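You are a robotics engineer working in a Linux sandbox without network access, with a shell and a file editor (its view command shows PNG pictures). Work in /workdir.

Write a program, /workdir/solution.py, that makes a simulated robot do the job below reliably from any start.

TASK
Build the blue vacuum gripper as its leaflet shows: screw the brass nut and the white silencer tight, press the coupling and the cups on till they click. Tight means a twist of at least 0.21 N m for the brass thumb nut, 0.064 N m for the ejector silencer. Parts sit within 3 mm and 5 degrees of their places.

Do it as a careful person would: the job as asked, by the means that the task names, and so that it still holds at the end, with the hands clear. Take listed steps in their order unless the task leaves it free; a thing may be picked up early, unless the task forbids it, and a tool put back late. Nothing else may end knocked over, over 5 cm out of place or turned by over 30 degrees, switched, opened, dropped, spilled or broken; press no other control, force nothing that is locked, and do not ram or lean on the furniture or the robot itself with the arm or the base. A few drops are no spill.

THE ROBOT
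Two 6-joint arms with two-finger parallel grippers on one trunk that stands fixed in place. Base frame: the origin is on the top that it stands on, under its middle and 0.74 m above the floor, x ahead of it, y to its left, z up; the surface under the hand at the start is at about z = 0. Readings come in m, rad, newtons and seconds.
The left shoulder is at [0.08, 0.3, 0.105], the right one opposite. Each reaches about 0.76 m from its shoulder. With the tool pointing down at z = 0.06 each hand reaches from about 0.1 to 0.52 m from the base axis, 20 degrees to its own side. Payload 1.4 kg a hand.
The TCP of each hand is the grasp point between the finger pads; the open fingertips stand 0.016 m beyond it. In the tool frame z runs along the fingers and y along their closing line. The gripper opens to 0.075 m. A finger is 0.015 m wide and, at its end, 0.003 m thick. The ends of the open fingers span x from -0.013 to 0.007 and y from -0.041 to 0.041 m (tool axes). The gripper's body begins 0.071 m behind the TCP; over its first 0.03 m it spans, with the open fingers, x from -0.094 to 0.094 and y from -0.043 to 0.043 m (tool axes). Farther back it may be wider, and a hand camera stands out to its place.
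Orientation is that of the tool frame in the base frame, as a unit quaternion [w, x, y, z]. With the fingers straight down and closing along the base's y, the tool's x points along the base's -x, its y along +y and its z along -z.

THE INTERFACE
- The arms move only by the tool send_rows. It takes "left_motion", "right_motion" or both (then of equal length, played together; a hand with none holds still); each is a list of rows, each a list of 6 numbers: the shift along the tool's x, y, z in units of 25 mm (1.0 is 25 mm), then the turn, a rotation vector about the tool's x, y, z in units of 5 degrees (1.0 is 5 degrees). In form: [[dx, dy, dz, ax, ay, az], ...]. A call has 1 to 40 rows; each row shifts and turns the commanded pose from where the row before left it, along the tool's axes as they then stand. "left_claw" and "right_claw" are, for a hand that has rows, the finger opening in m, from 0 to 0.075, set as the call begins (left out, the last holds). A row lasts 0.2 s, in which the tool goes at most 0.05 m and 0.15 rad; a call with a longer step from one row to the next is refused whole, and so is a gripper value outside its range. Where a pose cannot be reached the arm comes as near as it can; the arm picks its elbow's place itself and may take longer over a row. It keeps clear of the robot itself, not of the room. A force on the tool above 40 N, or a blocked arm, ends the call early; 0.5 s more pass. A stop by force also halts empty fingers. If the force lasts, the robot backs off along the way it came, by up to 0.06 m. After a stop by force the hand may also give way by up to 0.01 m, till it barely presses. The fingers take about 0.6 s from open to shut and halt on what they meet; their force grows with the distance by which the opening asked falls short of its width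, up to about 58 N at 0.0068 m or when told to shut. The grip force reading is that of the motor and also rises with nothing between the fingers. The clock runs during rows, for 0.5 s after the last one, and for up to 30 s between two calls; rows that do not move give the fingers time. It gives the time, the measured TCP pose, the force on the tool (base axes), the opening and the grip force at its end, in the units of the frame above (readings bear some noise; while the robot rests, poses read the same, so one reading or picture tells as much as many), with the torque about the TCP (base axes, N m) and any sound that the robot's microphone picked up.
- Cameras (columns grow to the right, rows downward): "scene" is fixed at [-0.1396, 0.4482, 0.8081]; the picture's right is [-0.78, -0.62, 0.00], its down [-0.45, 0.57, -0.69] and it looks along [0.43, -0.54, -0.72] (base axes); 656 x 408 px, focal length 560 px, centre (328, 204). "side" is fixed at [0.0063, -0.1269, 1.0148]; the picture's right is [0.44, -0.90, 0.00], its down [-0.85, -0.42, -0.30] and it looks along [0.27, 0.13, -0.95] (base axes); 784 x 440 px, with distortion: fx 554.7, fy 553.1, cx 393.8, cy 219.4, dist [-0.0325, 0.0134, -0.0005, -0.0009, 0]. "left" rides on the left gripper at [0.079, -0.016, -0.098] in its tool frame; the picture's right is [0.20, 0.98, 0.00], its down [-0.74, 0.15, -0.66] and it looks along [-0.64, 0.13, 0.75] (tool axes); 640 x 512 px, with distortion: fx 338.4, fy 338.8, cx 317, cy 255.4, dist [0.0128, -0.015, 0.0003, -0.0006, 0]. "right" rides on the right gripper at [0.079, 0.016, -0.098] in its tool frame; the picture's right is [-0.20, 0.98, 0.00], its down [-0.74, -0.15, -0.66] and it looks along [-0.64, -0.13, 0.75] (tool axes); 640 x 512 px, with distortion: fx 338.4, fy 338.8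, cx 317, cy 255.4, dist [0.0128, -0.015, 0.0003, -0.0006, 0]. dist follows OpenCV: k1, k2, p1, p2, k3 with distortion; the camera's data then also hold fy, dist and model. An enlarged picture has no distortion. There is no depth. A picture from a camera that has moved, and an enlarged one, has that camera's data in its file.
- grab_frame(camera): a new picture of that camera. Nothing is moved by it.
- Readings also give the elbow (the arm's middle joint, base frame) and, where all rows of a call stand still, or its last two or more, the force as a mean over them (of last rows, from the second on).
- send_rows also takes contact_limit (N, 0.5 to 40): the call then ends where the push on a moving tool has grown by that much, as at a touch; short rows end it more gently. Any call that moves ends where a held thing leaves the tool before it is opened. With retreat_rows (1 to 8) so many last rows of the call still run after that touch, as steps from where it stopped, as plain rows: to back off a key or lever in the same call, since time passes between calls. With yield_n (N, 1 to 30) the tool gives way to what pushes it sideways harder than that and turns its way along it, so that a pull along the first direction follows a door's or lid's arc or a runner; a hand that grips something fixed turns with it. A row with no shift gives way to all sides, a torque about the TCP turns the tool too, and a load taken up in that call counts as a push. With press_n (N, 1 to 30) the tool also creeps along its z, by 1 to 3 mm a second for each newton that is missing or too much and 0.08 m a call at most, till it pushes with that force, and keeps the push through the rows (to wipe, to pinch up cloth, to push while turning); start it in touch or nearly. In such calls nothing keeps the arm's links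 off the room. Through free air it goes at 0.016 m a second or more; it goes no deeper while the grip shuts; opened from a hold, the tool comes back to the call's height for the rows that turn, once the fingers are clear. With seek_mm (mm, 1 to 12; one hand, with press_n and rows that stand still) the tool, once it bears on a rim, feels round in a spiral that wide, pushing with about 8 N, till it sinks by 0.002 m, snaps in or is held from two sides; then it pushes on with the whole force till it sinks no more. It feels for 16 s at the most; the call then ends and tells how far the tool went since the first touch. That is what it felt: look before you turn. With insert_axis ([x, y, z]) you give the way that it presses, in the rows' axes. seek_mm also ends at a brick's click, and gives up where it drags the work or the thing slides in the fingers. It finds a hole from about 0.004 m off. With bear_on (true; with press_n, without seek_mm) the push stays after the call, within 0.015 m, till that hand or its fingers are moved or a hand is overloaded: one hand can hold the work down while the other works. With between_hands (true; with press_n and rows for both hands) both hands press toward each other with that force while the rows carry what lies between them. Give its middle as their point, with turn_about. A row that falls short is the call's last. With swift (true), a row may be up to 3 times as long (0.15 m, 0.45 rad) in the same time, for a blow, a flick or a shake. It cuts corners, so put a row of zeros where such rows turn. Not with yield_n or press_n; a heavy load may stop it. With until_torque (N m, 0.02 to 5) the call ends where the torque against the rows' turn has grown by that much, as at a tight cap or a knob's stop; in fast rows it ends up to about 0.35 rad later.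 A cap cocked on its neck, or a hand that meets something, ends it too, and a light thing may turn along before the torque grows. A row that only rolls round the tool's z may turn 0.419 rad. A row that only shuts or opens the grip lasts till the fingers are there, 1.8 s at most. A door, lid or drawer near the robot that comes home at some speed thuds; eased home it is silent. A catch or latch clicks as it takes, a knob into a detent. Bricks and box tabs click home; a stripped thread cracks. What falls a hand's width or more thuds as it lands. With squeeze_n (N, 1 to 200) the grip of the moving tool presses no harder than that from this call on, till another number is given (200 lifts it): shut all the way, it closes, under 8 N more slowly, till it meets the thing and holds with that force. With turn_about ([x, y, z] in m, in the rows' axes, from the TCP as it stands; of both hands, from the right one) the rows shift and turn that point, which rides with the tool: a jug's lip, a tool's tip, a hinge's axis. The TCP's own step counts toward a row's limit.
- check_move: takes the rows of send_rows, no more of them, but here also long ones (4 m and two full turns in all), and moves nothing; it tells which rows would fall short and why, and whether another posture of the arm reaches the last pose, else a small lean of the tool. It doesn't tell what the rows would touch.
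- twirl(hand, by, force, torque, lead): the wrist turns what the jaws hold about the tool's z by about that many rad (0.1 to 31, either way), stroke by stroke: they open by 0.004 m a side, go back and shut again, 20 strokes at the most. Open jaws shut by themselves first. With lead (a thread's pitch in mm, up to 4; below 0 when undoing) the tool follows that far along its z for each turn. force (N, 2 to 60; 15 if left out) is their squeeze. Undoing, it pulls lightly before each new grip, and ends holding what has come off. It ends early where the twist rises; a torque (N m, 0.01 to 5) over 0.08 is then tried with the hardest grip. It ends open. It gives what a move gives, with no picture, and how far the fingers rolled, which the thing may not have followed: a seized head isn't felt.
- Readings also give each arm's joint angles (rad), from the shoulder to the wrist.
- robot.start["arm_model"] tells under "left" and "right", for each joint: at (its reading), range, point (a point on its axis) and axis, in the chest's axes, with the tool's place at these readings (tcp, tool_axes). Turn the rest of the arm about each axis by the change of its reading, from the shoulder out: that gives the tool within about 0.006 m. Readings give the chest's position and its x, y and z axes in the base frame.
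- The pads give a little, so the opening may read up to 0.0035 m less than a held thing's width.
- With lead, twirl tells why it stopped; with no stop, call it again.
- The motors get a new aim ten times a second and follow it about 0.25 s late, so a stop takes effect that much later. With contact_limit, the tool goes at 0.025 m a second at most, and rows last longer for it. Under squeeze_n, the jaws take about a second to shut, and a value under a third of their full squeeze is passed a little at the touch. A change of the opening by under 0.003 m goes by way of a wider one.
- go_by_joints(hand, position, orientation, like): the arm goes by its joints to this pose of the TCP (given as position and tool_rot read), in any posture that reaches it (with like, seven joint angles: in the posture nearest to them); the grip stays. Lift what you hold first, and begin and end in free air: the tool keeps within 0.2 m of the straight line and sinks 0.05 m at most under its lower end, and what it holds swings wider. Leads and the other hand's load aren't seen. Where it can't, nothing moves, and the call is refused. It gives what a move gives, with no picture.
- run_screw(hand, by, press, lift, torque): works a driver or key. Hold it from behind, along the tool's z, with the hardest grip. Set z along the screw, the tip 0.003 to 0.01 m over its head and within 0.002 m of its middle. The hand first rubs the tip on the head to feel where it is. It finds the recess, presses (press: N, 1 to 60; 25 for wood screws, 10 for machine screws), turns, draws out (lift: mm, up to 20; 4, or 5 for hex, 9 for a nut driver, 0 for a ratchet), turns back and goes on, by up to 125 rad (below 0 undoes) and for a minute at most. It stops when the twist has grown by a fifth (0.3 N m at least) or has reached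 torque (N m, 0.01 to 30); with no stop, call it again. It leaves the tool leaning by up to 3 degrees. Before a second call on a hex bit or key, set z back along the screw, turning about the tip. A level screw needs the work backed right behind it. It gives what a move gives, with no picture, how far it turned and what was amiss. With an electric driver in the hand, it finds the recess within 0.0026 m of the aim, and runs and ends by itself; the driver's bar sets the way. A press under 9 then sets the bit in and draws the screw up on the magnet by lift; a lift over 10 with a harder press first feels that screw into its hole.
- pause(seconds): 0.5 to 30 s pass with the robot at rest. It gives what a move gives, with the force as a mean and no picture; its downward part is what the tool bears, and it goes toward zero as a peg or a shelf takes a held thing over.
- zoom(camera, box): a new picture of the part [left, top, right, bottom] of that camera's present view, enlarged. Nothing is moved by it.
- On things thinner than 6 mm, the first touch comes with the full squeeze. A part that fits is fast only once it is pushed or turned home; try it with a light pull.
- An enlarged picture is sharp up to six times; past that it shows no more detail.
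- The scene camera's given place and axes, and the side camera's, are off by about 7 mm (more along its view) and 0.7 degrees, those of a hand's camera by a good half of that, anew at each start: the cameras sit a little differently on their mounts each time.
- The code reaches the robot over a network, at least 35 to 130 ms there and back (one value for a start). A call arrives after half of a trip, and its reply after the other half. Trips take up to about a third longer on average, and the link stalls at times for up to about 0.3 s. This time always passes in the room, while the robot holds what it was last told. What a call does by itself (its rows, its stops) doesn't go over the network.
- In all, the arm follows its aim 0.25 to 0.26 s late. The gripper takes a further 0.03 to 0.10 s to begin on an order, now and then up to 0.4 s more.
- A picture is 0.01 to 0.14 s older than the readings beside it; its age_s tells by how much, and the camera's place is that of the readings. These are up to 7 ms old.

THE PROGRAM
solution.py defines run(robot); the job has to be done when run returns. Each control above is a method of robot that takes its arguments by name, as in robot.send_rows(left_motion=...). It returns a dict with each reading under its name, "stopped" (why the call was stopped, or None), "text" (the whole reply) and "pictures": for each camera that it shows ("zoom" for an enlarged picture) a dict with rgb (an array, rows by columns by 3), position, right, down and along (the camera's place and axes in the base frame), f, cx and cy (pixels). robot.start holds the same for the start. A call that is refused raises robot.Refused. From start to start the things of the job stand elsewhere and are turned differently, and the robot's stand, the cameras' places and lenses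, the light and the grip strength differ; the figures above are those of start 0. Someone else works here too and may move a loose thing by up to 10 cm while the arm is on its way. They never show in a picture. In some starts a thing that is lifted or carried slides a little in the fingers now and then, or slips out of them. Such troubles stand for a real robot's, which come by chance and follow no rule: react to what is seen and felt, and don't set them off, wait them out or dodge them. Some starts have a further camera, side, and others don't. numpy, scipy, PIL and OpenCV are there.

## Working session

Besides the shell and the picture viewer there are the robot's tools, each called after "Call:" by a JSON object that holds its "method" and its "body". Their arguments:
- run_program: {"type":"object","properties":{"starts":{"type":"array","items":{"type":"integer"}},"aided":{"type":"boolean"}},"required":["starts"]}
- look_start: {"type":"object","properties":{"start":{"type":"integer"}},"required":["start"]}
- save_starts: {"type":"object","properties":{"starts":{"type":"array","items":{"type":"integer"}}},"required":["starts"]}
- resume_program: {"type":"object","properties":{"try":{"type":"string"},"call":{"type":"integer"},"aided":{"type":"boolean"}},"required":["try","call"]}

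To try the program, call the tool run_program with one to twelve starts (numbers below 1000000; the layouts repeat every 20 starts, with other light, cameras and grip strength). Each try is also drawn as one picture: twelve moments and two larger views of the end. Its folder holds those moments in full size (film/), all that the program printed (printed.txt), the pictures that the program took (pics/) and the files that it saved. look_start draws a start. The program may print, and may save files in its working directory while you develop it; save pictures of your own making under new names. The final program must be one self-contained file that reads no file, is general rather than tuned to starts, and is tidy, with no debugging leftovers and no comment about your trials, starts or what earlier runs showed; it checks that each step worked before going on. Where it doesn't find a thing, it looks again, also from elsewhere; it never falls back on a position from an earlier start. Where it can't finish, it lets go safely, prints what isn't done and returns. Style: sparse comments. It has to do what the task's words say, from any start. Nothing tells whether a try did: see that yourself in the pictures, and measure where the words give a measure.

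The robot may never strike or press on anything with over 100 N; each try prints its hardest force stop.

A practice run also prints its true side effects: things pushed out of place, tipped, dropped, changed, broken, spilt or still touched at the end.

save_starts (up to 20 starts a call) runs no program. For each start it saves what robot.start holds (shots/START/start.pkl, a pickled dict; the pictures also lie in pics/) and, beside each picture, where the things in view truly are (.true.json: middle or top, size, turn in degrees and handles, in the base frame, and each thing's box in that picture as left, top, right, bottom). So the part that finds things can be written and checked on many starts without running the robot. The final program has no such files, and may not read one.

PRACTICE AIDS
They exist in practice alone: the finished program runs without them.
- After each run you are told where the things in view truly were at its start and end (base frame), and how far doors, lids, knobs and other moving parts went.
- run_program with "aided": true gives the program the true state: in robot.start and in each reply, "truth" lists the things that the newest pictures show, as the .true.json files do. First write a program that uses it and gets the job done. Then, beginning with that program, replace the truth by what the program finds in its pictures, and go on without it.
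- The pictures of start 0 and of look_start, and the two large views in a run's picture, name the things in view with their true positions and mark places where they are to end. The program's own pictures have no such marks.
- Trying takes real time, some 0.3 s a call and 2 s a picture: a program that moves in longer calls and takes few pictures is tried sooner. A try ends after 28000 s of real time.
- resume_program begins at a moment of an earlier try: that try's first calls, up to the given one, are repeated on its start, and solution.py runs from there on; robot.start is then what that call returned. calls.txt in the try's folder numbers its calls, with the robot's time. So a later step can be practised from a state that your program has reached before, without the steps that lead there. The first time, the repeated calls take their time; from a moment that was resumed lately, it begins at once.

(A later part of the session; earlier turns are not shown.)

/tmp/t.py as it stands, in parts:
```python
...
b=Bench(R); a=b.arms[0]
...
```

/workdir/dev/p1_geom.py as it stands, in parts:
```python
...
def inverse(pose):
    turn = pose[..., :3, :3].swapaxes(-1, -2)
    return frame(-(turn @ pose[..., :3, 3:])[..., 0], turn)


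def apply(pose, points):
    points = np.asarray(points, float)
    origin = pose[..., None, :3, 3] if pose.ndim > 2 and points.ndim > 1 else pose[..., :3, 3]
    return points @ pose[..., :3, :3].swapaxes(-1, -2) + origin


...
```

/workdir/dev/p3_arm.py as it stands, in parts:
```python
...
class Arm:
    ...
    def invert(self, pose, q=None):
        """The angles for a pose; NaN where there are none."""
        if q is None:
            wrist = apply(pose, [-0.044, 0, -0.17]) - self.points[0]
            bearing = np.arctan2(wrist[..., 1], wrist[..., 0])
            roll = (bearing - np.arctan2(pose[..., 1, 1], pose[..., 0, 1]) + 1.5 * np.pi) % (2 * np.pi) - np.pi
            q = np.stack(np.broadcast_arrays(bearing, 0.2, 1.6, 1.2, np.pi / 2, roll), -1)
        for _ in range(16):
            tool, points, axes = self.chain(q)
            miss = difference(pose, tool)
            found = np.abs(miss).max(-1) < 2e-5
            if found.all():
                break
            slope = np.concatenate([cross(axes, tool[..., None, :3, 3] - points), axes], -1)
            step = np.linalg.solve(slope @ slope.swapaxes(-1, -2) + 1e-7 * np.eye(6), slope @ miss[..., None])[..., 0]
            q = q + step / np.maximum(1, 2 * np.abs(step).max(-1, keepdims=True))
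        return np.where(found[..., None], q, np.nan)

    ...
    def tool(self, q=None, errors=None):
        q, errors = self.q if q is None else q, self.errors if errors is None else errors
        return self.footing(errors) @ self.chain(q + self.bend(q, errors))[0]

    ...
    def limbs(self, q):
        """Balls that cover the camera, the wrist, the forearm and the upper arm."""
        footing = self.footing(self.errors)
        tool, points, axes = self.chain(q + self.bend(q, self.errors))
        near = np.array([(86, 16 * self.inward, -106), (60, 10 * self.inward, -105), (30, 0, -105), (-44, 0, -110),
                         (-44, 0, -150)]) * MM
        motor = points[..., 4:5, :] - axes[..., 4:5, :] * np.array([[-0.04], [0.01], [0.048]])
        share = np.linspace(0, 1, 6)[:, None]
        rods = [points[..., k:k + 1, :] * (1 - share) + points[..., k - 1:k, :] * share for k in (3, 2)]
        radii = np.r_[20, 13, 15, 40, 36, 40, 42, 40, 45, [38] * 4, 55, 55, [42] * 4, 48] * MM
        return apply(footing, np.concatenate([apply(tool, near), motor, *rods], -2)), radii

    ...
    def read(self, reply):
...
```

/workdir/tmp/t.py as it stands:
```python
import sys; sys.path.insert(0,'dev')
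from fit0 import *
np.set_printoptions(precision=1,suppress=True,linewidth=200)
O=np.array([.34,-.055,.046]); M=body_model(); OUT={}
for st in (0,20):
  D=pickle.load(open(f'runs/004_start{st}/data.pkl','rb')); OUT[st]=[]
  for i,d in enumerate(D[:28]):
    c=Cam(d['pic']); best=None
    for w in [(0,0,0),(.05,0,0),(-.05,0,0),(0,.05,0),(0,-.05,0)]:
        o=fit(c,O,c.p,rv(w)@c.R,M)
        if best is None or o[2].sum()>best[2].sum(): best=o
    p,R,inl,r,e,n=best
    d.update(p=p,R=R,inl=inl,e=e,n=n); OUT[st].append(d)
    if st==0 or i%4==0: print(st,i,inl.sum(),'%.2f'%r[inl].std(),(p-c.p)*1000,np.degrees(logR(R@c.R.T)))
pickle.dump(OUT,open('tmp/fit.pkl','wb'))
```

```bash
cat > dev/p4_cell.py <<'E'


# ---------------------------------------------------------------- the bench

class Leaflet:
    """A card that leans back from its foot. Its ends are narrowed down as they come into view."""
    SHIFTS = np.arange(-60, 61, 5)

    def __init__(self, foot, right, left):
        self.foot, self.right, self.left = foot, right, left
        self.votes = np.zeros(len(self.SHIFTS))
        self.shape()

    def shape(self):
        likely = self.SHIFTS[self.votes > self.votes.max() - 3]
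        corners = [(self.foot + dx, y, z) for y in (self.right + likely.min() - 4, self.left + likely.max() + 4)
                   for dx, z in ((0, -45), (130, 225), (195, -45))]
        self.thing = Thing('leaflet', Block(np.array(corners) * MM), frame())

    def observe(self, view, body, colours, free):
        y = np.arange(self.right - 62.5, self.left + 65, 5)
        points = apply(body, np.c_[np.full(len(y), self.foot + 12), y, np.full(len(y), -20)] * MM)
        pixels = view.pixel(points)
        keep = view.shows(pixels) & (view.depth(points) > 0.05)
        u, v = pixels[keep].astype(int).T
        card = (colours['pale'][v, u] * 1.0 - colours['mat'][v, u]) * free[v, u]
        self.votes += ((y[keep] > self.right + self.SHIFTS[:, None]) & (y[keep] < self.left + self.SHIFTS[:, None])) @ card
        self.shape()


class Bench:
    """What is known of the bench, and the ways of the arms over it."""

    def __init__(self, robot):
        self.arms = [Arm(robot, side) for side in ('right', 'left')]
        self.body = None
        self.fitted = []  # parts on the body, in its frame
        self.loose = []
        self.leaflets = [Leaflet(*place) for place in LEAFLETS]
        self.outlooks = {}

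    def fixtures(self):
        if self.body is None:
            return [POLE]
        return [POLE] + placed(BODY + self.fitted + SURROUNDINGS + [card.thing for card in self.leaflets], self.body)

    def other(self, arm):
        return self.arms[arm is self.arms[0]]

    def obstacles(self, arm, but=None):
        return self.fixtures() + [thing for thing in self.loose if thing is not but] + self.other(arm).bulk()

    # -- moving about

    def raised(self, arm, q, heights):
        """Joint angles over q, with the hand leaning outward as far as the wrist needs it."""
        tool = arm.tool(q)
        outward = cross(unit((tool[:3, 3] - arm.points[0]) * [1, 1, 0]), UP)
        rise, tilt = grid(heights, np.array([0, 5, 10, 16, 24, 34]) * DEG)
        options = arm.joints_for(nudged(tool, np.c_[np.outer(rise, UP), np.outer(tilt, outward)]), q)
        return [row[reachable(row)][0] for row in options.reshape(len(heights), -1, 6) if reachable(row).any()]

    def route(self, arm, goal, opening):
        """Corners of a free way from where the arm is to the goal; the lowest such way comes first."""
        things = self.obstacles(arm)
        if self.body is not None:  # what has not been seen yet may stand anywhere on the mat
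            things += [Thing('unseen', UNSEEN, frame())] * (not self.outlooks.get('done'))
        ends = np.array([arm.q, goal])
        room, places = arm.gaps(ends, things, opening, arm.held), arm.tool(ends)[:, :3, 3]
        known = {}

        def free(a, b):
            key = a.tobytes() + b.tobytes()
            if key not in known:
                path = arm.sweep(a, b, 0.012)
                far = norm(arm.tool(path)[:, None, :3, 3] - places)
                need = np.minimum((0.8 * room - 1 * MM + 0.2 * far).min(1), 12 * MM)
                known[key] = (arm.gaps(path, things, opening, arm.held) > np.minimum(need, room.min() + need.clip(0))).all()
            return known[key]

        heights = [0.02, 0.045, 0.075, 0.11]
        starts, goals = ([q] + self.raised(arm, q, heights) for q in ends)
        folded = [np.r_[q[0], arm.joints_for(self.parking(arm))[1:5], q[5]] for q in ends]
        ways = [[arm.q, a, b, goal] for a in starts for b in goals]
        ways += [[arm.q, a, *middle, b, goal] for a in starts[1:] or starts for b in goals[1:] or goals
                 for middle in ([folded[0]], [folded[1]], [(folded[0] + folded[1]) / 2], folded)]
        for way in sorted(ways, key=lambda way: len(way) + norm(np.diff(arm.tool(np.array(way))[:, :3, 3], axis=0)).sum()):
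            way = [q for k, q in enumerate(way) if k == 0 or q is not way[k - 1] and np.abs(q - way[k - 1]).max() > 0]
            if all(free(a, b) for a, b in sorted(zip(way, way[1:]), key=lambda leg: norm(leg[0] - leg[1]))):
                return way
        raise Trouble(f'no free way for the {arm.side} arm')

    def travel(self, arm, goal, opening=None):
        way = self.route(arm, goal, max(arm.width, opening or 0))
        note('travel', arm.side, len(way), arm.tool(goal)[:3, 3], level=1)  #D
        for corner in way[1:]:
            if not arm.follow(arm.sweep(arm.q, corner, 0.025 if arm.held else 0.036), opening, wait=1):
                raise Trouble(f'the {arm.side} arm was stopped: {arm.reply["stopped"]}')

    def parking(self, arm):
        return hand_pose(arm.points[0] * [1, 1, 0] + [0.16, -0.03 * arm.inward, 0.19], -0.2 * arm.inward, 0.2)

    def park(self, arm):
        goal = arm.joints_for(self.parking(arm))
        if np.abs(goal - arm.q).max() > 0.1:
            self.travel(arm, goal)

    # -- finding the body

    def sight_body(self, arm, view, others, wide=False):
        """Fits the body in a hand camera's picture and adds that to the arm's calibration."""
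        things = placed(BODY, self.body)
        others = others + arm.fingers() + placed(self.fitted, self.body)
        fit = fit_pose([view], things, others, 5 * MM, (5 * MM, 1.5 * DEG), 2.5 * MM)
        if wide or fit.support < 0.55:
            fit = max(fit, search_pose(view, things, others), key=lambda fit: fit.support)
        fit = fit_pose([view], placed(BODY, fit.pose), others, 0, (5 * MM, 2 * DEG), 1 * MM)
        show(view, 'body', placed(BODY, fit.pose), others, f'{fit.support:.2f} {fit.count}')  #D
        note('body', arm.side, round(fit.support, 2), fit.count, difference(fit.pose, self.body) * 1e3)  #D
        if fit.support < 0.55 or fit.count < 60:
            return None
        spread = 2 * np.linalg.inv(fit.information + np.eye(6)) + np.diag([0.4 * MM] * 3 + [2e-3] * 3) ** 2
        arm.sightings.append((view.q, inverse(view.pose) @ fit.pose, np.linalg.cholesky(np.linalg.inv(spread)).T))
        return fit.pose

    def guess_body(self, view):
        """The pose of the biggest blue top that is about as long as the body."""
        count, labels = cv2.connectedComponents(view.colours()['blue'].astype(np.uint8))
        best, pose = 0, None
        for k in np.flatnonzero(np.bincount(labels.ravel())[1:] > 500) + 1:
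            points = view.on_level(np.argwhere(labels == k)[:, ::-1], BODY_TOP - 3 * MM)[:, :2]
            middle, size, angle = cv2.minAreaRect(points.astype(np.float32))
            if 0.16 < max(size) < 0.27 and 0.05 < min(size) < 0.13 and len(points) > best:
                yaw = (angle + 90 * (size[0] > size[1]) + 90) % 180 - 90
                best, pose = len(points), frame([*middle, BODY_TOP]) @ spun(yaw * DEG)
        return pose

    def find_body(self):
        arm = self.arms[0]
        for reach, bearing, yaw, tilt in ((0.17, 30, 40, 15), (0.17, 55, 65, 15), (0.2, 10, 15, 15), (0.24, 40, 40, 25),
                                          (0.2, 55, 40, 5), (0.2, 20, 60, 5), (0.28, 55, 70, 25)):
            place = arm.points[0] * [1, 1, 0] + [reach * np.cos(bearing * DEG), reach * np.sin(bearing * DEG), 0.17]
            self.travel(arm, arm.joints_for(hand_pose(place, yaw * DEG, tilt * DEG)))
            view = arm.look()
            show(view, 'find')  #D
            self.body = self.guess_body(view)
            if self.body is not None:
                seen = self.sight_body(arm, arm.look(self.body[:3, 3], 0.22), [], wide=True)
                if seen is not None:
                    self.body = arm.calibrate(frame([*seen[:2, 3], BODY_TOP]), free=True)
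                    return
            self.body = None
        raise Trouble('the blue body was not found')

    def calibrate(self, arm):
        """Views the body from three postures that differ as much as they can."""
        q, cameras = self.viewpoints(arm)
        marks = apply(self.body, BODY[0].shape.corners[:4])
        worth = []
        for arm.lens.pose in cameras:
            pixels = arm.lens.pixel(marks)
            shown = arm.lens.shows(pixels, 25) & (pixels[:, 1] < 235) & (arm.lens.depth(marks) > 0.05)
            way = arm.lens.eye - self.body[:3, 3]
            worth.append(shown.mean() ** 2 * unit(way)[2] / max(norm(way), 0.2))
        worth = np.array(worth)
        for _ in range(7):
            if len(arm.sightings) >= 3:
                break
            novelty = np.min([norm(q - seen[0]) for seen in arm.sightings] + [np.ones(len(q))], axis=0)
            best = np.argmax(worth * novelty)
            worth[norm(q - q[best]) < 0.2] = 0
            try:
                self.travel(arm, q[best])
            except Trouble:
                continue
            view = arm.look(self.body[:3, 3], 0.2)
            if self.sight_body(arm, view, [], wide=not arm.sightings) is not None:
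                first = arm is self.arms[0]
                self.body = arm.calibrate(frame([*self.body[:2, 3], BODY_TOP]) if first else self.body, free=first)
                self.observe(arm, arm.look())
        note('calibrated', arm.side, arm.errors * 1e3, difference(self.body, frame()) * 1e3)  #D
        if len(arm.sightings) < 2:
            raise Trouble(f'the {arm.side} hand could not be calibrated on the body')

    # -- finding the parts

    def viewpoints(self, arm):
        """Free postures high over the mat, and where the camera is in each."""
        if arm not in self.outlooks:
            reach, bearing, yaw, tilt, height = grid([0.16, 0.24, 0.32, 0.4], np.arange(-45, 106, 15) * DEG * arm.inward,
                                                     np.arange(-90, 91, 30) * DEG, [0, 0.3], [0.145, 0.2])
            places = arm.points[0] * [1, 1, 0] + np.c_[reach * np.cos(bearing), reach * np.sin(bearing), height]
            q = arm.joints_for(hand_pose(places, bearing + yaw, tilt), margin=0.06)
            q = q[reachable(q)]
            self.outlooks[arm] = q[arm.gaps(q, self.obstacles(arm), WIDEST) > 25 * MM]
        return self.outlooks[arm], arm.camera(self.outlooks[arm])

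    def mat(self):
        """Places on the mat where a part may lie."""
        x, y = grid(np.arange(-0.36, 0.26, 0.02), np.arange(TAPES[0] - 0.01, TAPES[1] + 0.02, 0.02))
        points = apply(self.body, np.c_[x, y, np.full(len(x), 0.012 - BODY_TOP)])
        things = self.fixtures() + [Thing('arm', FOOT, frame(arm.points[0] * [1, 1, 0])) for arm in self.arms]
        return points[(clearance(points[:, None], np.zeros(1), things) > 8 * MM) & (points[:, 0] > -0.02)]

    def observe(self, arm, view):
        """Updates the loose parts from a whole picture."""
        colours = view.colours()
        own = arm.bulk()[:-1] + ([arm.held.at(arm.tool() @ arm.held.pose)] if arm.held else [])
        free = ~view.cover(own + self.other(arm).bulk() + [POLE] + placed(BODY + self.fitted, self.body), 5)
        for card in self.leaflets:
            card.observe(view, self.body, colours, free)
        free &= ~view.cover(self.fixtures(), 5)
        pixels = np.moveaxis(np.indices(view.size[::-1])[::-1], 0, -1)
        ground = view.on_level(pixels, 0)
        across = apply(inverse(self.body), ground)[..., 1]
        free &= (norm(ground - view.eye) < 0.6) & (across > TAPES[0] - 0.08) & (across < TAPES[1] + 0.08) & (ground[..., 0] > -0.06)
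        for tape in TAPES:
            near = colours['brass'] & free & (np.abs(across - tape) < 0.02)
            if near.any() and np.ptp(ground[near][:, 0]) > 0.07:
                colours['brass'] &= np.abs(across - np.median(across[near])) > 7.5 * MM
        found = [thing for thing in spot(view, colours, free) if norm(thing.middle - view.eye) < 0.5]

        def in_sight(points):
            u, v = np.moveaxis(np.clip(view.pixel(points), 0, view.size - 1).astype(int), -1, 0)
            return view.shows(view.pixel(points), 8) & free[v, u] & (norm(points - view.eye) < 0.45)

        for old in list(self.loose):
            twin = next((new for new in found if norm(new.middle - old.middle) < 22 * MM), None)
            if twin is not None and twin.name == old.name and (twin.score > old.score or flat_distance(twin.pose, old.pose) > 12 * MM and twin.score > 0.6 * old.score):
                old.pose, old.score = twin.pose, twin.score
            elif twin is not None and twin.name != old.name and twin.score > old.score:
                self.loose.remove(old)
                continue
            elif twin is None and in_sight(apply(old.pose, old.shape.corners)).all():
                u, v = view.pixel(old.middle).astype(int)
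                if colours['mat'][v - 2:v + 3, u - 2:u + 3].mean() > 0.5 or view.scale(old.middle) * MM > 1.2 * old.score:
                    self.loose.remove(old)
            if twin is not None:
                found.remove(twin)
        self.loose += found
        self.unseen = self.unseen[~(in_sight(self.unseen) & in_sight(self.unseen + 0.02 * UP))]
        show(view, 'observe', self.loose, free=free)  #D
        note('observe', arm.side, len(self.unseen), [f'{t.name[:3]}{lean(t.pose) / DEG:.0f}' for t in self.loose])  #D

    def count(self, name):
        return sum(thing.name == name for thing in self.loose + self.fitted)

    def survey(self, enough, near=None):
        """Looks over the parts of the mat not yet seen, those near a place first, until enough() holds."""
        tried = []
        while not enough() and len(self.unseen) and len(tried) < 14:
            weight = np.ones(len(self.unseen)) if near is None else 1 / (1 + (norm(self.unseen - near) / 0.1) ** 2)
            options = []
            for arm in self.arms:
                for q, arm.lens.pose in zip(*self.viewpoints(arm)):
                    pixels, way = arm.lens.pixel(self.unseen), arm.lens.eye - self.unseen
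                    beside = (pixels[:, 1] < 185) | (pixels[:, 1] < 330) & (np.abs(pixels[:, 0] - 320 + 45 * arm.inward) > 210)
                    over = apply(inverse(self.body), self.unseen + way * 0.025 / way[:, 2:])
                    shown = arm.lens.shows(pixels, 25) & beside & (norm(way) < 0.42) & (BODY[0].shape.gap(over) > 0.012)
                    if not any(arm is other and norm(q - seen) < 0.3 for other, seen in tried):
                        options.append((weight @ shown / (1 + 0.1 * norm(q - arm.q)), arm, q))
            worth, arm, q = max(options, key=lambda option: option[0])
            if worth == 0:
                break
            tried.append((arm, q))
            try:
                self.park(self.other(arm))
                self.travel(arm, q, WIDEST)
            except Trouble:
                continue
            self.observe(arm, arm.look())
        return enough()

    def start(self):
        for arm in self.arms:
            back = hand_pose(arm.tool()[:3, 3] * [0.65, 1, 0] + 0.14 * UP, 0.0)
            arm.move(back, step=0.036, opening=WIDEST)
            self.park(arm)
        self.find_body()
        self.unseen = self.mat()
        for arm in self.arms:
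            self.park(self.other(arm))
            self.calibrate(arm)
E
python - <<'E'
s=open('/workdir/dev/p4_cell.py').read()
s=s.replace('''        if self.body is not None:  # what has not been seen yet may stand anywhere on the mat
            things += [Thing('unseen', UNSEEN, frame())] * (not self.outlooks.get('done'))
''','')
s=s.replace('''            view = arm.look()
            show(view, 'find')  #D
''','''            view = arm.look()
            show(view, 'find')  #D
            arm.seated = arm.seated or arm.find_seat()
''').replace('''            view = arm.look(self.body[:3, 3], 0.2)
            if self''','''            arm.seated = arm.seated or arm.find_seat()
            view = arm.look(self.body[:3, 3], 0.2)
            if self''').replace("if len(arm.sightings) < 2:","if len(arm.sightings) < 2 or not arm.seated:").replace("if len(arm.sightings) >= 3:","if len(arm.sightings) >= 3 and arm.seated:")
s=s.replace("        self.outlooks = {}\n","        self.outlooks = {}\n        self.unseen = np.zeros((0, 3))\n")
open('/workdir/dev/p4_cell.py','w').write(s)
s=open('/workdir/dev/p3_arm.py').read()
s=s.replace("        self.sightings = []\n","        self.seated, self.sightings = False, []\n")
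open('/workdir/dev/p3_arm.py','w').write(s)
E
cat > dev/debug.py <<'E'


# ---- debugging
import time as _time, pickle as _pickle, os as _os
np.set_printoptions(precision=1, suppress=True, linewidth=250)
_state = dict(n=0, t=0.0, calls=0, truth=None)
def note(*a, level=0):
    with open('log.txt', 'a') as f:
        f.write(f"{'  ' * level}[{_state['t']:.0f} #{_state['calls']}] " + ' '.join(
            (np.array2string(x * 1e3) + 'mm' if x.shape == (3,) and np.abs(x).max() < 0.8 and a[0] != '  moved' and a[0] != '  grip' else np.array2string(x, precision=2 if np.abs(x).max() < 1.5 else 1)) if isinstance(x, np.ndarray) else f'{x:.3g}' if isinstance(x, float) else str(x) for x in a) + '\n')
_View = View.__init__
def _init(s, picture, pose=None):
    _View(s, picture, pose); s.pic = picture
View.__init__ = _init
def show(view, tag, things=(), others=(), text='', free=None, joined=False):
    im = (255 * (view.pic['rgb'][:, :, ::-1] / 255.) ** .7).astype(np.uint8).copy()
    if free is not None: im[~free] = im[~free] * 0.6 + np.array([40, 0, 40])
    for group in ([list(things)] if tag in ('body',) else [[t] for t in things]):
        if group:
            for p in outline(view, group, others)[1]: cv2.circle(im, tuple((p * 8).round().astype(int).tolist()), 6, (0, 0, 255), -1, 16, 3)
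    _state['n'] += 1
    cv2.putText(im, f"{_state['n']} #{_state['calls']} {tag} {text}", (4, 24), 0, .8, (255, 0, 255), 2)
    cv2.imwrite(f"v{_state['n']:03d}_{tag}.jpg", im, [1, 88])
    if KEEP:
        d = {k: v for k, v in view.pic.items() if k != 'rgb'}; d['png'] = cv2.imencode('.webp', view.pic['rgb'], [64, 97])[1]
        _pickle.dump((d, view.pose, [(t.name, t.pose) for t in things], [(t.name, t.pose, t.shape.corners if t.name == 'finger' else None) for t in others]), open(f"v{_state['n']:03d}_{tag}.pkl", 'wb'))
KEEP = True
class Spy:
    def __init__(s, robot): s._r = robot; s.start = robot.start; s.Refused = robot.Refused
    def __getattr__(s, name):
        def call(**k):
            r = getattr(s._r, name)(**k); _state['calls'] += 1; _state['t'] = r.get('t', _state['t'])
            if 'truth' in r: _state['truth'] = r['truth']
            with open('texts.txt', 'a') as f: f.write(f"#{_state['calls']} {name} { {a: (len(b) if a.endswith('motion') else b) for a, b in k.items()} } " + ' | '.join(l for l in r.get('text', '').split('\n') if not l.startswith(('left_', 'right_', 'chest', 't:'))) [:700] + '\n')
            return r
        return call
_run = run
def run(robot):
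    t = _time.process_time()
    try: _run(Spy(robot))
    except Exception:
        import traceback; note(traceback.format_exc()); print(traceback.format_exc()[-900:])
    note('cpu', _time.process_time() - t)
E
cat > dev/p5_job.py <<'E'


def run(robot):
    bench = Bench(robot)
    bench.start()
    want = dict(stem=4, cup=4, plate=1, nut=1, coupling=1, silencer=1, rack=1)
    print(bench.survey(lambda: all(bench.count(k) >= n for k, n in want.items())))
    for t in bench.loose: note('LOOSE', t.name, t.middle, lean(t.pose) / DEG, heading(t.pose) / DEG, t.score)
    for c in bench.leaflets: note('card', c.thing.shape.corners[[0, 3], 1] * 1e3)
E
cat > dev/build.py <<'E'
import sys,re
parts=['p1_geom','p2_vision','p3_arm','p4_cell']+[a for a in sys.argv[1:] if a!='final'] 
if len(parts)==4: parts.append('p5_job')
s=''.join(open(f'/workdir/dev/{p}.py').read() for p in parts)
if 'final' in sys.argv: s=''.join(l for l in s.splitlines(True) if not l.rstrip().endswith('#D'))
else: s+=open('/workdir/dev/debug.py').read()
compile(s,'solution.py','exec')
open('/workdir/solution.py','w').write(s); print(len(s.splitlines()),'lines')
E
cat > dev/sheet.py <<'E'
import sys,glob,cv2,numpy as np
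d=sys.argv[1]; pat=sys.argv[2]; n=int(sys.argv[3]) if len(sys.argv)>3 else 4; w=int(sys.argv[4]) if len(sys.argv)>4 else 480
fs=sorted(glob.glob(f'/workdir/runs/{d}/v*.jpg'))
if pat[0].isdigit():
    keep=set()
    for p in pat.split(','):
        a=p.split('-'); keep|=set(range(int(a[0]),int(a[-1])+1))
    fs=[f for f in fs if int(f.split('/')[-1][1:4]) in keep]
else: fs=[f for f in fs if any(p in f.split('/')[-1] for p in pat.split(','))]
ims=[cv2.resize(cv2.imread(f),(w,int(w*.8)),interpolation=cv2.INTER_AREA) for f in fs[:30]]
while len(ims)%n: ims.append(0*ims[0])
cv2.imwrite('/tmp/v.png',np.vstack([np.hstack(ims[k:k+n]) for k in range(0,len(ims),n)])); print(len(fs))
E
python dev/build.py && cat > /tmp/t.py <<'E'
import pickle,os,time
os.chdir('/tmp')
exec(open('/workdir/solution.py').read())
class R: Refused=Exception
R.start=pickle.load(open('/workdir/shots/0/start.pkl','rb'))
b=Bench(R); a=b.arms[0]
print(a.tool()[:3,3]*1e3, a.joints_for(b.parking(a)), b.arms[1].joints_for(b.parking(b.arms[1])))
for x in b.arms: x.motor=x.joints_for(b.parking(x))
print(a.gaps(a.q,b.obstacles(a),.075))
b.body=frame([.34,-.055,.045])
t=time.time(); q,c=b.viewpoints(a); print(len(q),time.time()-t)
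t=time.time(); print([len(b.route(a,x,.075)) for x in q[::25]],time.time()-t)
print(len(b.mat()))
E
python /tmp/t.py
```

```text
1227 lines
[ 398.7 -295.2  123.9] [-0.2 -0.4  1.9  1.5  1.6  0. ] [-0.2 -0.4  1.9  1.5  1.6  0. ]
0.03
438 0.8435618877410889
[2, 2, 2, 2, 2, 2, 2, 2, 2, 2, 2, 2, 2, 2, 2, 2, 2, 2] 1.844111442565918
855
```

```bash
cd /workdir && cat >> /tmp/t.py <<'E'
for x in b.arms: print(x.axes.round(1).tolist(), x.limits.tolist()); print(np.round(apply(inverse(x.tool()),x.limbs(x.q)[0])*1e3)[:9].tolist())
E
python /tmp/t.py | tail -4
```

```text
[[0.0, 0.0, 1.0], [-0.0, 1.0, 0.0], [-0.0, 1.0, 0.0], [-0.0, 1.0, 0.0], [-1.0, -0.0, 0.0], [-0.0, 0.0, -1.0]] [[-2.58309, 3.01942], [-1.53589, 2.05949], [0.03491, 3.05433], [-1.53589, 1.53589], [0.03491, 3.10669], [-2.05949, 2.05949]]
[[86.0, 16.0, -106.0], [60.0, 10.0, -105.0], [30.0, -0.0, -105.0], [-44.0, -0.0, -110.0], [-44.0, -0.0, -150.0], [-44.0, 0.0, -166.0], [-94.0, 1.0, -166.0], [-132.0, 1.0, -166.0], [-44.0, -0.0, -240.0]]
[[0.0, 0.0, -1.0], [0.0, 1.0, 0.0], [0.0, 1.0, 0.0], [0.0, 1.0, 0.0], [1.0, -0.0, -0.0], [0.0, 0.0, 1.0]] [[-2.58309, 3.01942], [-1.53589, 2.05949], [0.03491, 3.05433], [-1.53589, 1.53589], [0.03491, 3.10669], [-2.05949, 2.05949]]
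[[86.0, -16.0, -106.0], [60.0, -10.0, -105.0], [30.0, 0.0, -105.0], [-44.0, 0.0, -110.0], [-44.0, 0.0, -150.0], [-123.0, -1.0, -166.0], [-73.0, -0.0, -166.0], [-35.0, 0.0, -166.0], [-44.0, 0.0, -240.0]]
```

```bash
cd /workdir && python - <<'E'
s=open('dev/p3_arm.py').read()
s=s.replace("np.broadcast_arrays(bearing, 0.2, 1.6, 1.2, np.pi / 2, roll)","np.broadcast_arrays(bearing * self.inward, 0.2, 1.6, 1.2, np.pi / 2, roll * self.inward)")
s=s.replace("axes[..., 4:5, :] * np.array([[-0.04], [0.01], [0.048]])","axes[..., 4:5, :] * self.inward * np.array([[-0.04], [0.01], [0.048]])")
open('dev/p3_arm.py','w').write(s)
E
python dev/build.py; python /tmp/t.py | cut -c1-250
```

```text
1227 lines
[ 398.7 -295.2  123.9] [-0.2 -0.4  1.9  1.5  1.6  0. ] [-0.2 -0.4  1.9  1.5  1.6  0. ]
0.03
438 0.7746851444244385
[2, 2, 2, 2, 2, 2, 2, 2, 2, 2, 2, 2, 2, 2, 2, 2, 2, 2] 1.8474726676940918
855
[[0.0, 0.0, 1.0], [-0.0, 1.0, 0.0], [-0.0, 1.0, 0.0], [-0.0, 1.0, 0.0], [-1.0, -0.0, 0.0], [-0.0, 0.0, -1.0]] [[-2.58309, 3.01942], [-1.53589, 2.05949], [0.03491, 3.05433], [-1.53589, 1.53589], [0.03491, 3.10669], [-2.05949, 2.05949]]
[[86.0, 16.0, -106.0], [60.0, 10.0, -105.0], [30.0, -0.0, -105.0], [-44.0, -0.0, -110.0], [-44.0, -0.0, -150.0], [-44.0, 0.0, -166.0], [-94.0, 1.0, -166.0], [-132.0, 1.0, -166.0], [-44.0, -0.0, -240.0]]
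[[0.0, 0.0, -1.0], [0.0, 1.0, 0.0], [0.0, 1.0, 0.0], [0.0, 1.0, 0.0], [1.0, -0.0, -0.0], [0.0, 0.0, 1.0]] [[-2.58309, 3.01942], [-1.53589, 2.05949], [0.03491, 3.05433], [-1.53589, 1.53589], [0.03491, 3.10669], [-2.05949, 2.05949]]
[[86.0, -16.0, -106.0], [60.0, -10.0, -105.0], [30.0, 0.0, -105.0], [-44.0, -0.0, -110.0], [-44.0, 0.0, -150.0], [-43.0, 0.0, -166.0], [-93.0, -1.0, -166.0], [-131.0, -1.0, -166.0], [-44.0, 0.0, -240.0]]
```

Call:
{"method": "run_program", "body": {"starts": [0,3]}}

```text
start 0: the program ran to its end; ended at 27 s after 15 calls; force stops 0; side effects: none; picture: runs/009_start0/film.png
truly, at the start (base frame, m): cup stem middle [0.329, 0.22, 0.024], turned -32.0 degrees; cup stem middle [0.233, 0.092, 0.024], turned 35.0 degrees; cup stem middle [0.248, 0.187, 0.024], turned -68.0 degrees; cup stem middle [0.238, 0.01, 0.024], turned 177.0 degrees; clamp plate middle [0.411, -0.278, 0.005], turned -31.0 degrees; brass thumb nut middle [0.128, 0.021, 0.008], turned 23.0 degrees; ejector silencer middle [0.252, -0.095, 0.015], turned -82.0 degrees; hose coupling middle [0.294, -0.238, 0.012], turned 178.0 degrees; suction cup middle [0.437, -0.023, 0.012], turned 27.0 degrees; suction cup middle [0.463, -0.087, 0.012], turned 170.0 degrees; suction cup middle [0.154, -0.104, 0.012], turned 117.0 degrees; suction cup middle [0.466, -0.143, 0.012], turned -65.0 degrees; blue pump head middle [0.36, 0.32, 0.013], turned -90.0 degrees; inlet filter middle [0.465, 0.33, 0.02], turned -90.0 degrees; valve plate middle [0.36, 0.408, 0.005], turned -90.0 degrees; pump diaphragm middle [0.468, 0.405, 0.007], turned -90.0 degrees
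truly, at the end (base frame, m): cup stem middle [0.329, 0.22, 0.024], turned -32.0 degrees; cup stem middle [0.233, 0.092, 0.024], turned 35.0 degrees; cup stem middle [0.248, 0.187, 0.024], turned -68.0 degrees; cup stem middle [0.238, 0.01, 0.024], turned 177.0 degrees; clamp plate middle [0.411, -0.278, 0.005], turned -31.0 degrees; brass thumb nut middle [0.128, 0.021, 0.008], turned 23.0 degrees; ejector silencer middle [0.252, -0.095, 0.015], turned -82.0 degrees; hose coupling middle [0.294, -0.238, 0.012], turned 178.0 degrees; suction cup middle [0.437, -0.023, 0.012], turned 27.0 degrees; suction cup middle [0.463, -0.087, 0.012], turned 170.0 degrees; suction cup middle [0.154, -0.104, 0.012], turned 117.0 degrees; suction cup middle [0.466, -0.143, 0.012], turned -65.0 degrees; black thumb nut middle [0.235, 0.408, 0.008], turned -90.0 degrees; green lens middle [0.17, -0.455, 0.028], turned -90.0 degrees; blue pump head middle [0.36, 0.32, 0.013], turned -90.0 degrees; valve plate middle [0.36, 0.408, 0.005], turned -90.0 degrees
Traceback (most recent call last):
  File "solution.py", line 1224, in run
    try: _run(Spy(robot))
         ~~~~^^^^^^^^^^^^
  File "solution.py", line 1180, in run
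    bench.start()
    ~~~~~~~~~~~^^
  File "solution.py", line 1175, in start
    self.calibrate(arm)
    ~~~~~~~~~~~~~~^^^^^
  File "solution.py", line 1061, in calibrate
    best = np.argmax(worth * novelty)
ValueError: attempt to get argmax of an empty sequence

start 3: the program ran to its end; ended at 28 s after 15 calls; force stops 0; side effects: none; picture: runs/009_start3/film.png
truly, at the start (base frame, m): cup stem middle [0.13, -0.19, 0.024], turned -62.0 degrees; cup stem middle [0.032, -0.147, 0.008], turned 58.0 degrees; cup stem middle [0.432, 0.094, 0.024], turned -82.0 degrees; cup stem middle [0.103, 0.02, 0.024], turned 150.0 degrees; clamp plate middle [0.209, -0.394, 0.005], turned -8.0 degrees; brass thumb nut middle [0.244, 0.125, 0.008], turned 97.0 degrees; ejector silencer middle [0.386, 0.038, 0.015], turned 167.0 degrees; hose coupling middle [0.136, -0.104, 0.012], turned -157.0 degrees; suction cup middle [0.345, 0.149, 0.012], turned -79.0 degrees; suction cup middle [0.17, 0.066, 0.012], turned 150.0 degrees; suction cup middle [0.199, -0.315, 0.012], turned -143.0 degrees; suction cup middle [0.274, -0.321, 0.012], turned 39.0 degrees; pump diaphragm middle [0.368, 0.305, 0.007], turned -90.0 degrees; inlet filter middle [0.365, 0.23, 0.02], turned -90.0 degrees; vacuum gripper leaflet middle [0.491, -0.216, 0.133], turned -89.0 degrees; valve plate middle [0.26, 0.308, 0.005], turned -90.0 degrees
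truly, at the end (base frame, m): cup stem middle [0.13, -0.19, 0.024], turned -62.0 degrees; cup stem middle [0.032, -0.147, 0.008], turned 58.0 degrees; cup stem middle [0.432, 0.094, 0.024], turned -82.0 degrees; cup stem middle [0.103, 0.02, 0.024], turned 150.0 degrees; clamp plate middle [0.209, -0.394, 0.005], turned -8.0 degrees; brass thumb nut middle [0.244, 0.125, 0.008], turned 97.0 degrees; ejector silencer middle [0.386, 0.038, 0.015], turned 167.0 degrees; hose coupling middle [0.136, -0.104, 0.012], turned -157.0 degrees; suction cup middle [0.345, 0.149, 0.012], turned -79.0 degrees; suction cup middle [0.17, 0.066, 0.012], turned 150.0 degrees; suction cup middle [0.199, -0.315, 0.012], turned -143.0 degrees; suction cup middle [0.274, -0.321, 0.012], turned 39.0 degrees; valve plate middle [0.26, 0.308, 0.005], turned -90.0 degrees; black thumb nut middle [0.135, 0.365, 0.008], turned -90.0 degrees; pump drive middle [0.24, 0.475, 0.05], turned -90.0 degrees; blue pump head middle [0.26, 0.22, 0.013], turned -90.0 degrees
Traceback (most recent call last):
  File "solution.py", line 1224, in run
    try: _run(Spy(robot))
         ~~~~^^^^^^^^^^^^
  File "solution.py", line 1180, in run
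    bench.start()
    ~~~~~~~~~~~^^
  File "solution.py", line 1175, in start
    self.calibrate(arm)
    ~~~~~~~~~~~~~~^^^^^
  File "solution.py", line 1061, in calibrate
    best = np.argmax(worth * novelty)
ValueError: attempt to get argmax of an empty sequence
```

```bash
cd /workdir && cat runs/009_start0/log.txt | head -20 | cut -c1-220; head -5 runs/009_start0/texts.txt | cut -c1-400; python dev/sheet.py 009_start0 1-6 3 640
```

```text
  [2 #1]   moved 4 [-0.6 -3.6 -0.5 -3.3 -3.5 -5.2] F [4.2 0.  2.1] M [ 0.01 -0.01 -0.06] w 75 None
  [2 #1] travel right 2 [ 220.1 -329.9  190. ]mm
  [3 #2]   moved 3 [-0.6  2.2 -2.  -2.3 -4.3 -0.3] F [ 0.8  1.7 -1.1] M [-0.03 -0.08  0.03] w 75 None
  [4 #3]   moved 4 [ 1.   0.5 -0.2 -1.2 -5.5 -4.8] F [3.4 1.8 1.3] M [-0.07  0.   -0.06] w 75 None
  [4 #3] travel left 2 [220.1 330.1 190. ]mm
  [6 #4]   moved 3 [ 1.3 -1.  -0.5  6.8  4.6 15.2] F [-0.4 -1.3 -2.6] M [ 0.01 -0.08 -0.03] w 75 None
  [6 #4] travel right 2 [ 207.3 -214.9  170. ]mm
  [8 #5]   moved 7 [ -1.7  -1.2   4.5   5.3   2.  -10.2] F [1.8 0.4 2.5] M [-0.06  0.08 -0.04] w 75 None
[8 #7] seat right [-1.1  0.   7.1 -1.3  0.1 -0.2] 0.814
[8 #8] body right 0.84 224 [ 3.2 12.3 -0.6  6.2 30.6 10.3]
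  [8 #8] travel right 2 [286.4 -73.6 145. ]mm
  [12 #9]   moved 6 [-3.7  1.5 -3.5  0.1  3.8  9.5] F [-1.1 -3.1 -1.1] M [-0.06  0.09  0.07] w 75 None
[12 #10] body right 0.85 322 [ 1.7 -2.6  0.8 -5.8  8.4 -1.1]
    [12 #11] blob pale rack 0 [379.7 137.2   9. ]mm [0.78 0.   1.   1.  ]
    [12 #11] blob pale rack 0 [ 400.6 -285.5    9. ]mm [0.89 0.28 1.   0.5 ]
    [12 #11] blob pale silencer 0 [253.3 -95.   14.5]mm [0.94 0.03 1.   0.5 ]
    [12 #11] blob pale plate 0 [ 422.3 -286.6    6. ]mm [0.87 0.43 1.   0.88]
    [12 #11] blob orange cup 0 [437.5 -22.5  12. ]mm [0.89 0.   0.91 1.  ]
    [12 #11] blob orange cup 0 [467.1 -86.6  12. ]mm [0.9  0.01 0.73 1.  ]
    [12 #11] blob dark coupling 0 [ 294.9 -239.7   12. ]mm [0.95 0.01 1.   0.23]
#1 send_rows {'right_motion': 4, 'right_claw': 0.075} right joints allow a turn about the tool's z of: [2.094, -2.269]
#2 send_rows {'right_motion': 4} right joints allow a turn about the tool's z of: [2.094, -2.094]
#3 send_rows {'left_motion': 4, 'left_claw': 0.075} left joints allow a turn about the tool's z of: [2.269, -2.094]
#4 send_rows {'left_motion': 4} left joints allow a turn about the tool's z of: [2.094, -2.094]
#5 send_rows {'right_motion': 8} right joints allow a turn about the tool's z of: [2.443, -2.094]
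6
```

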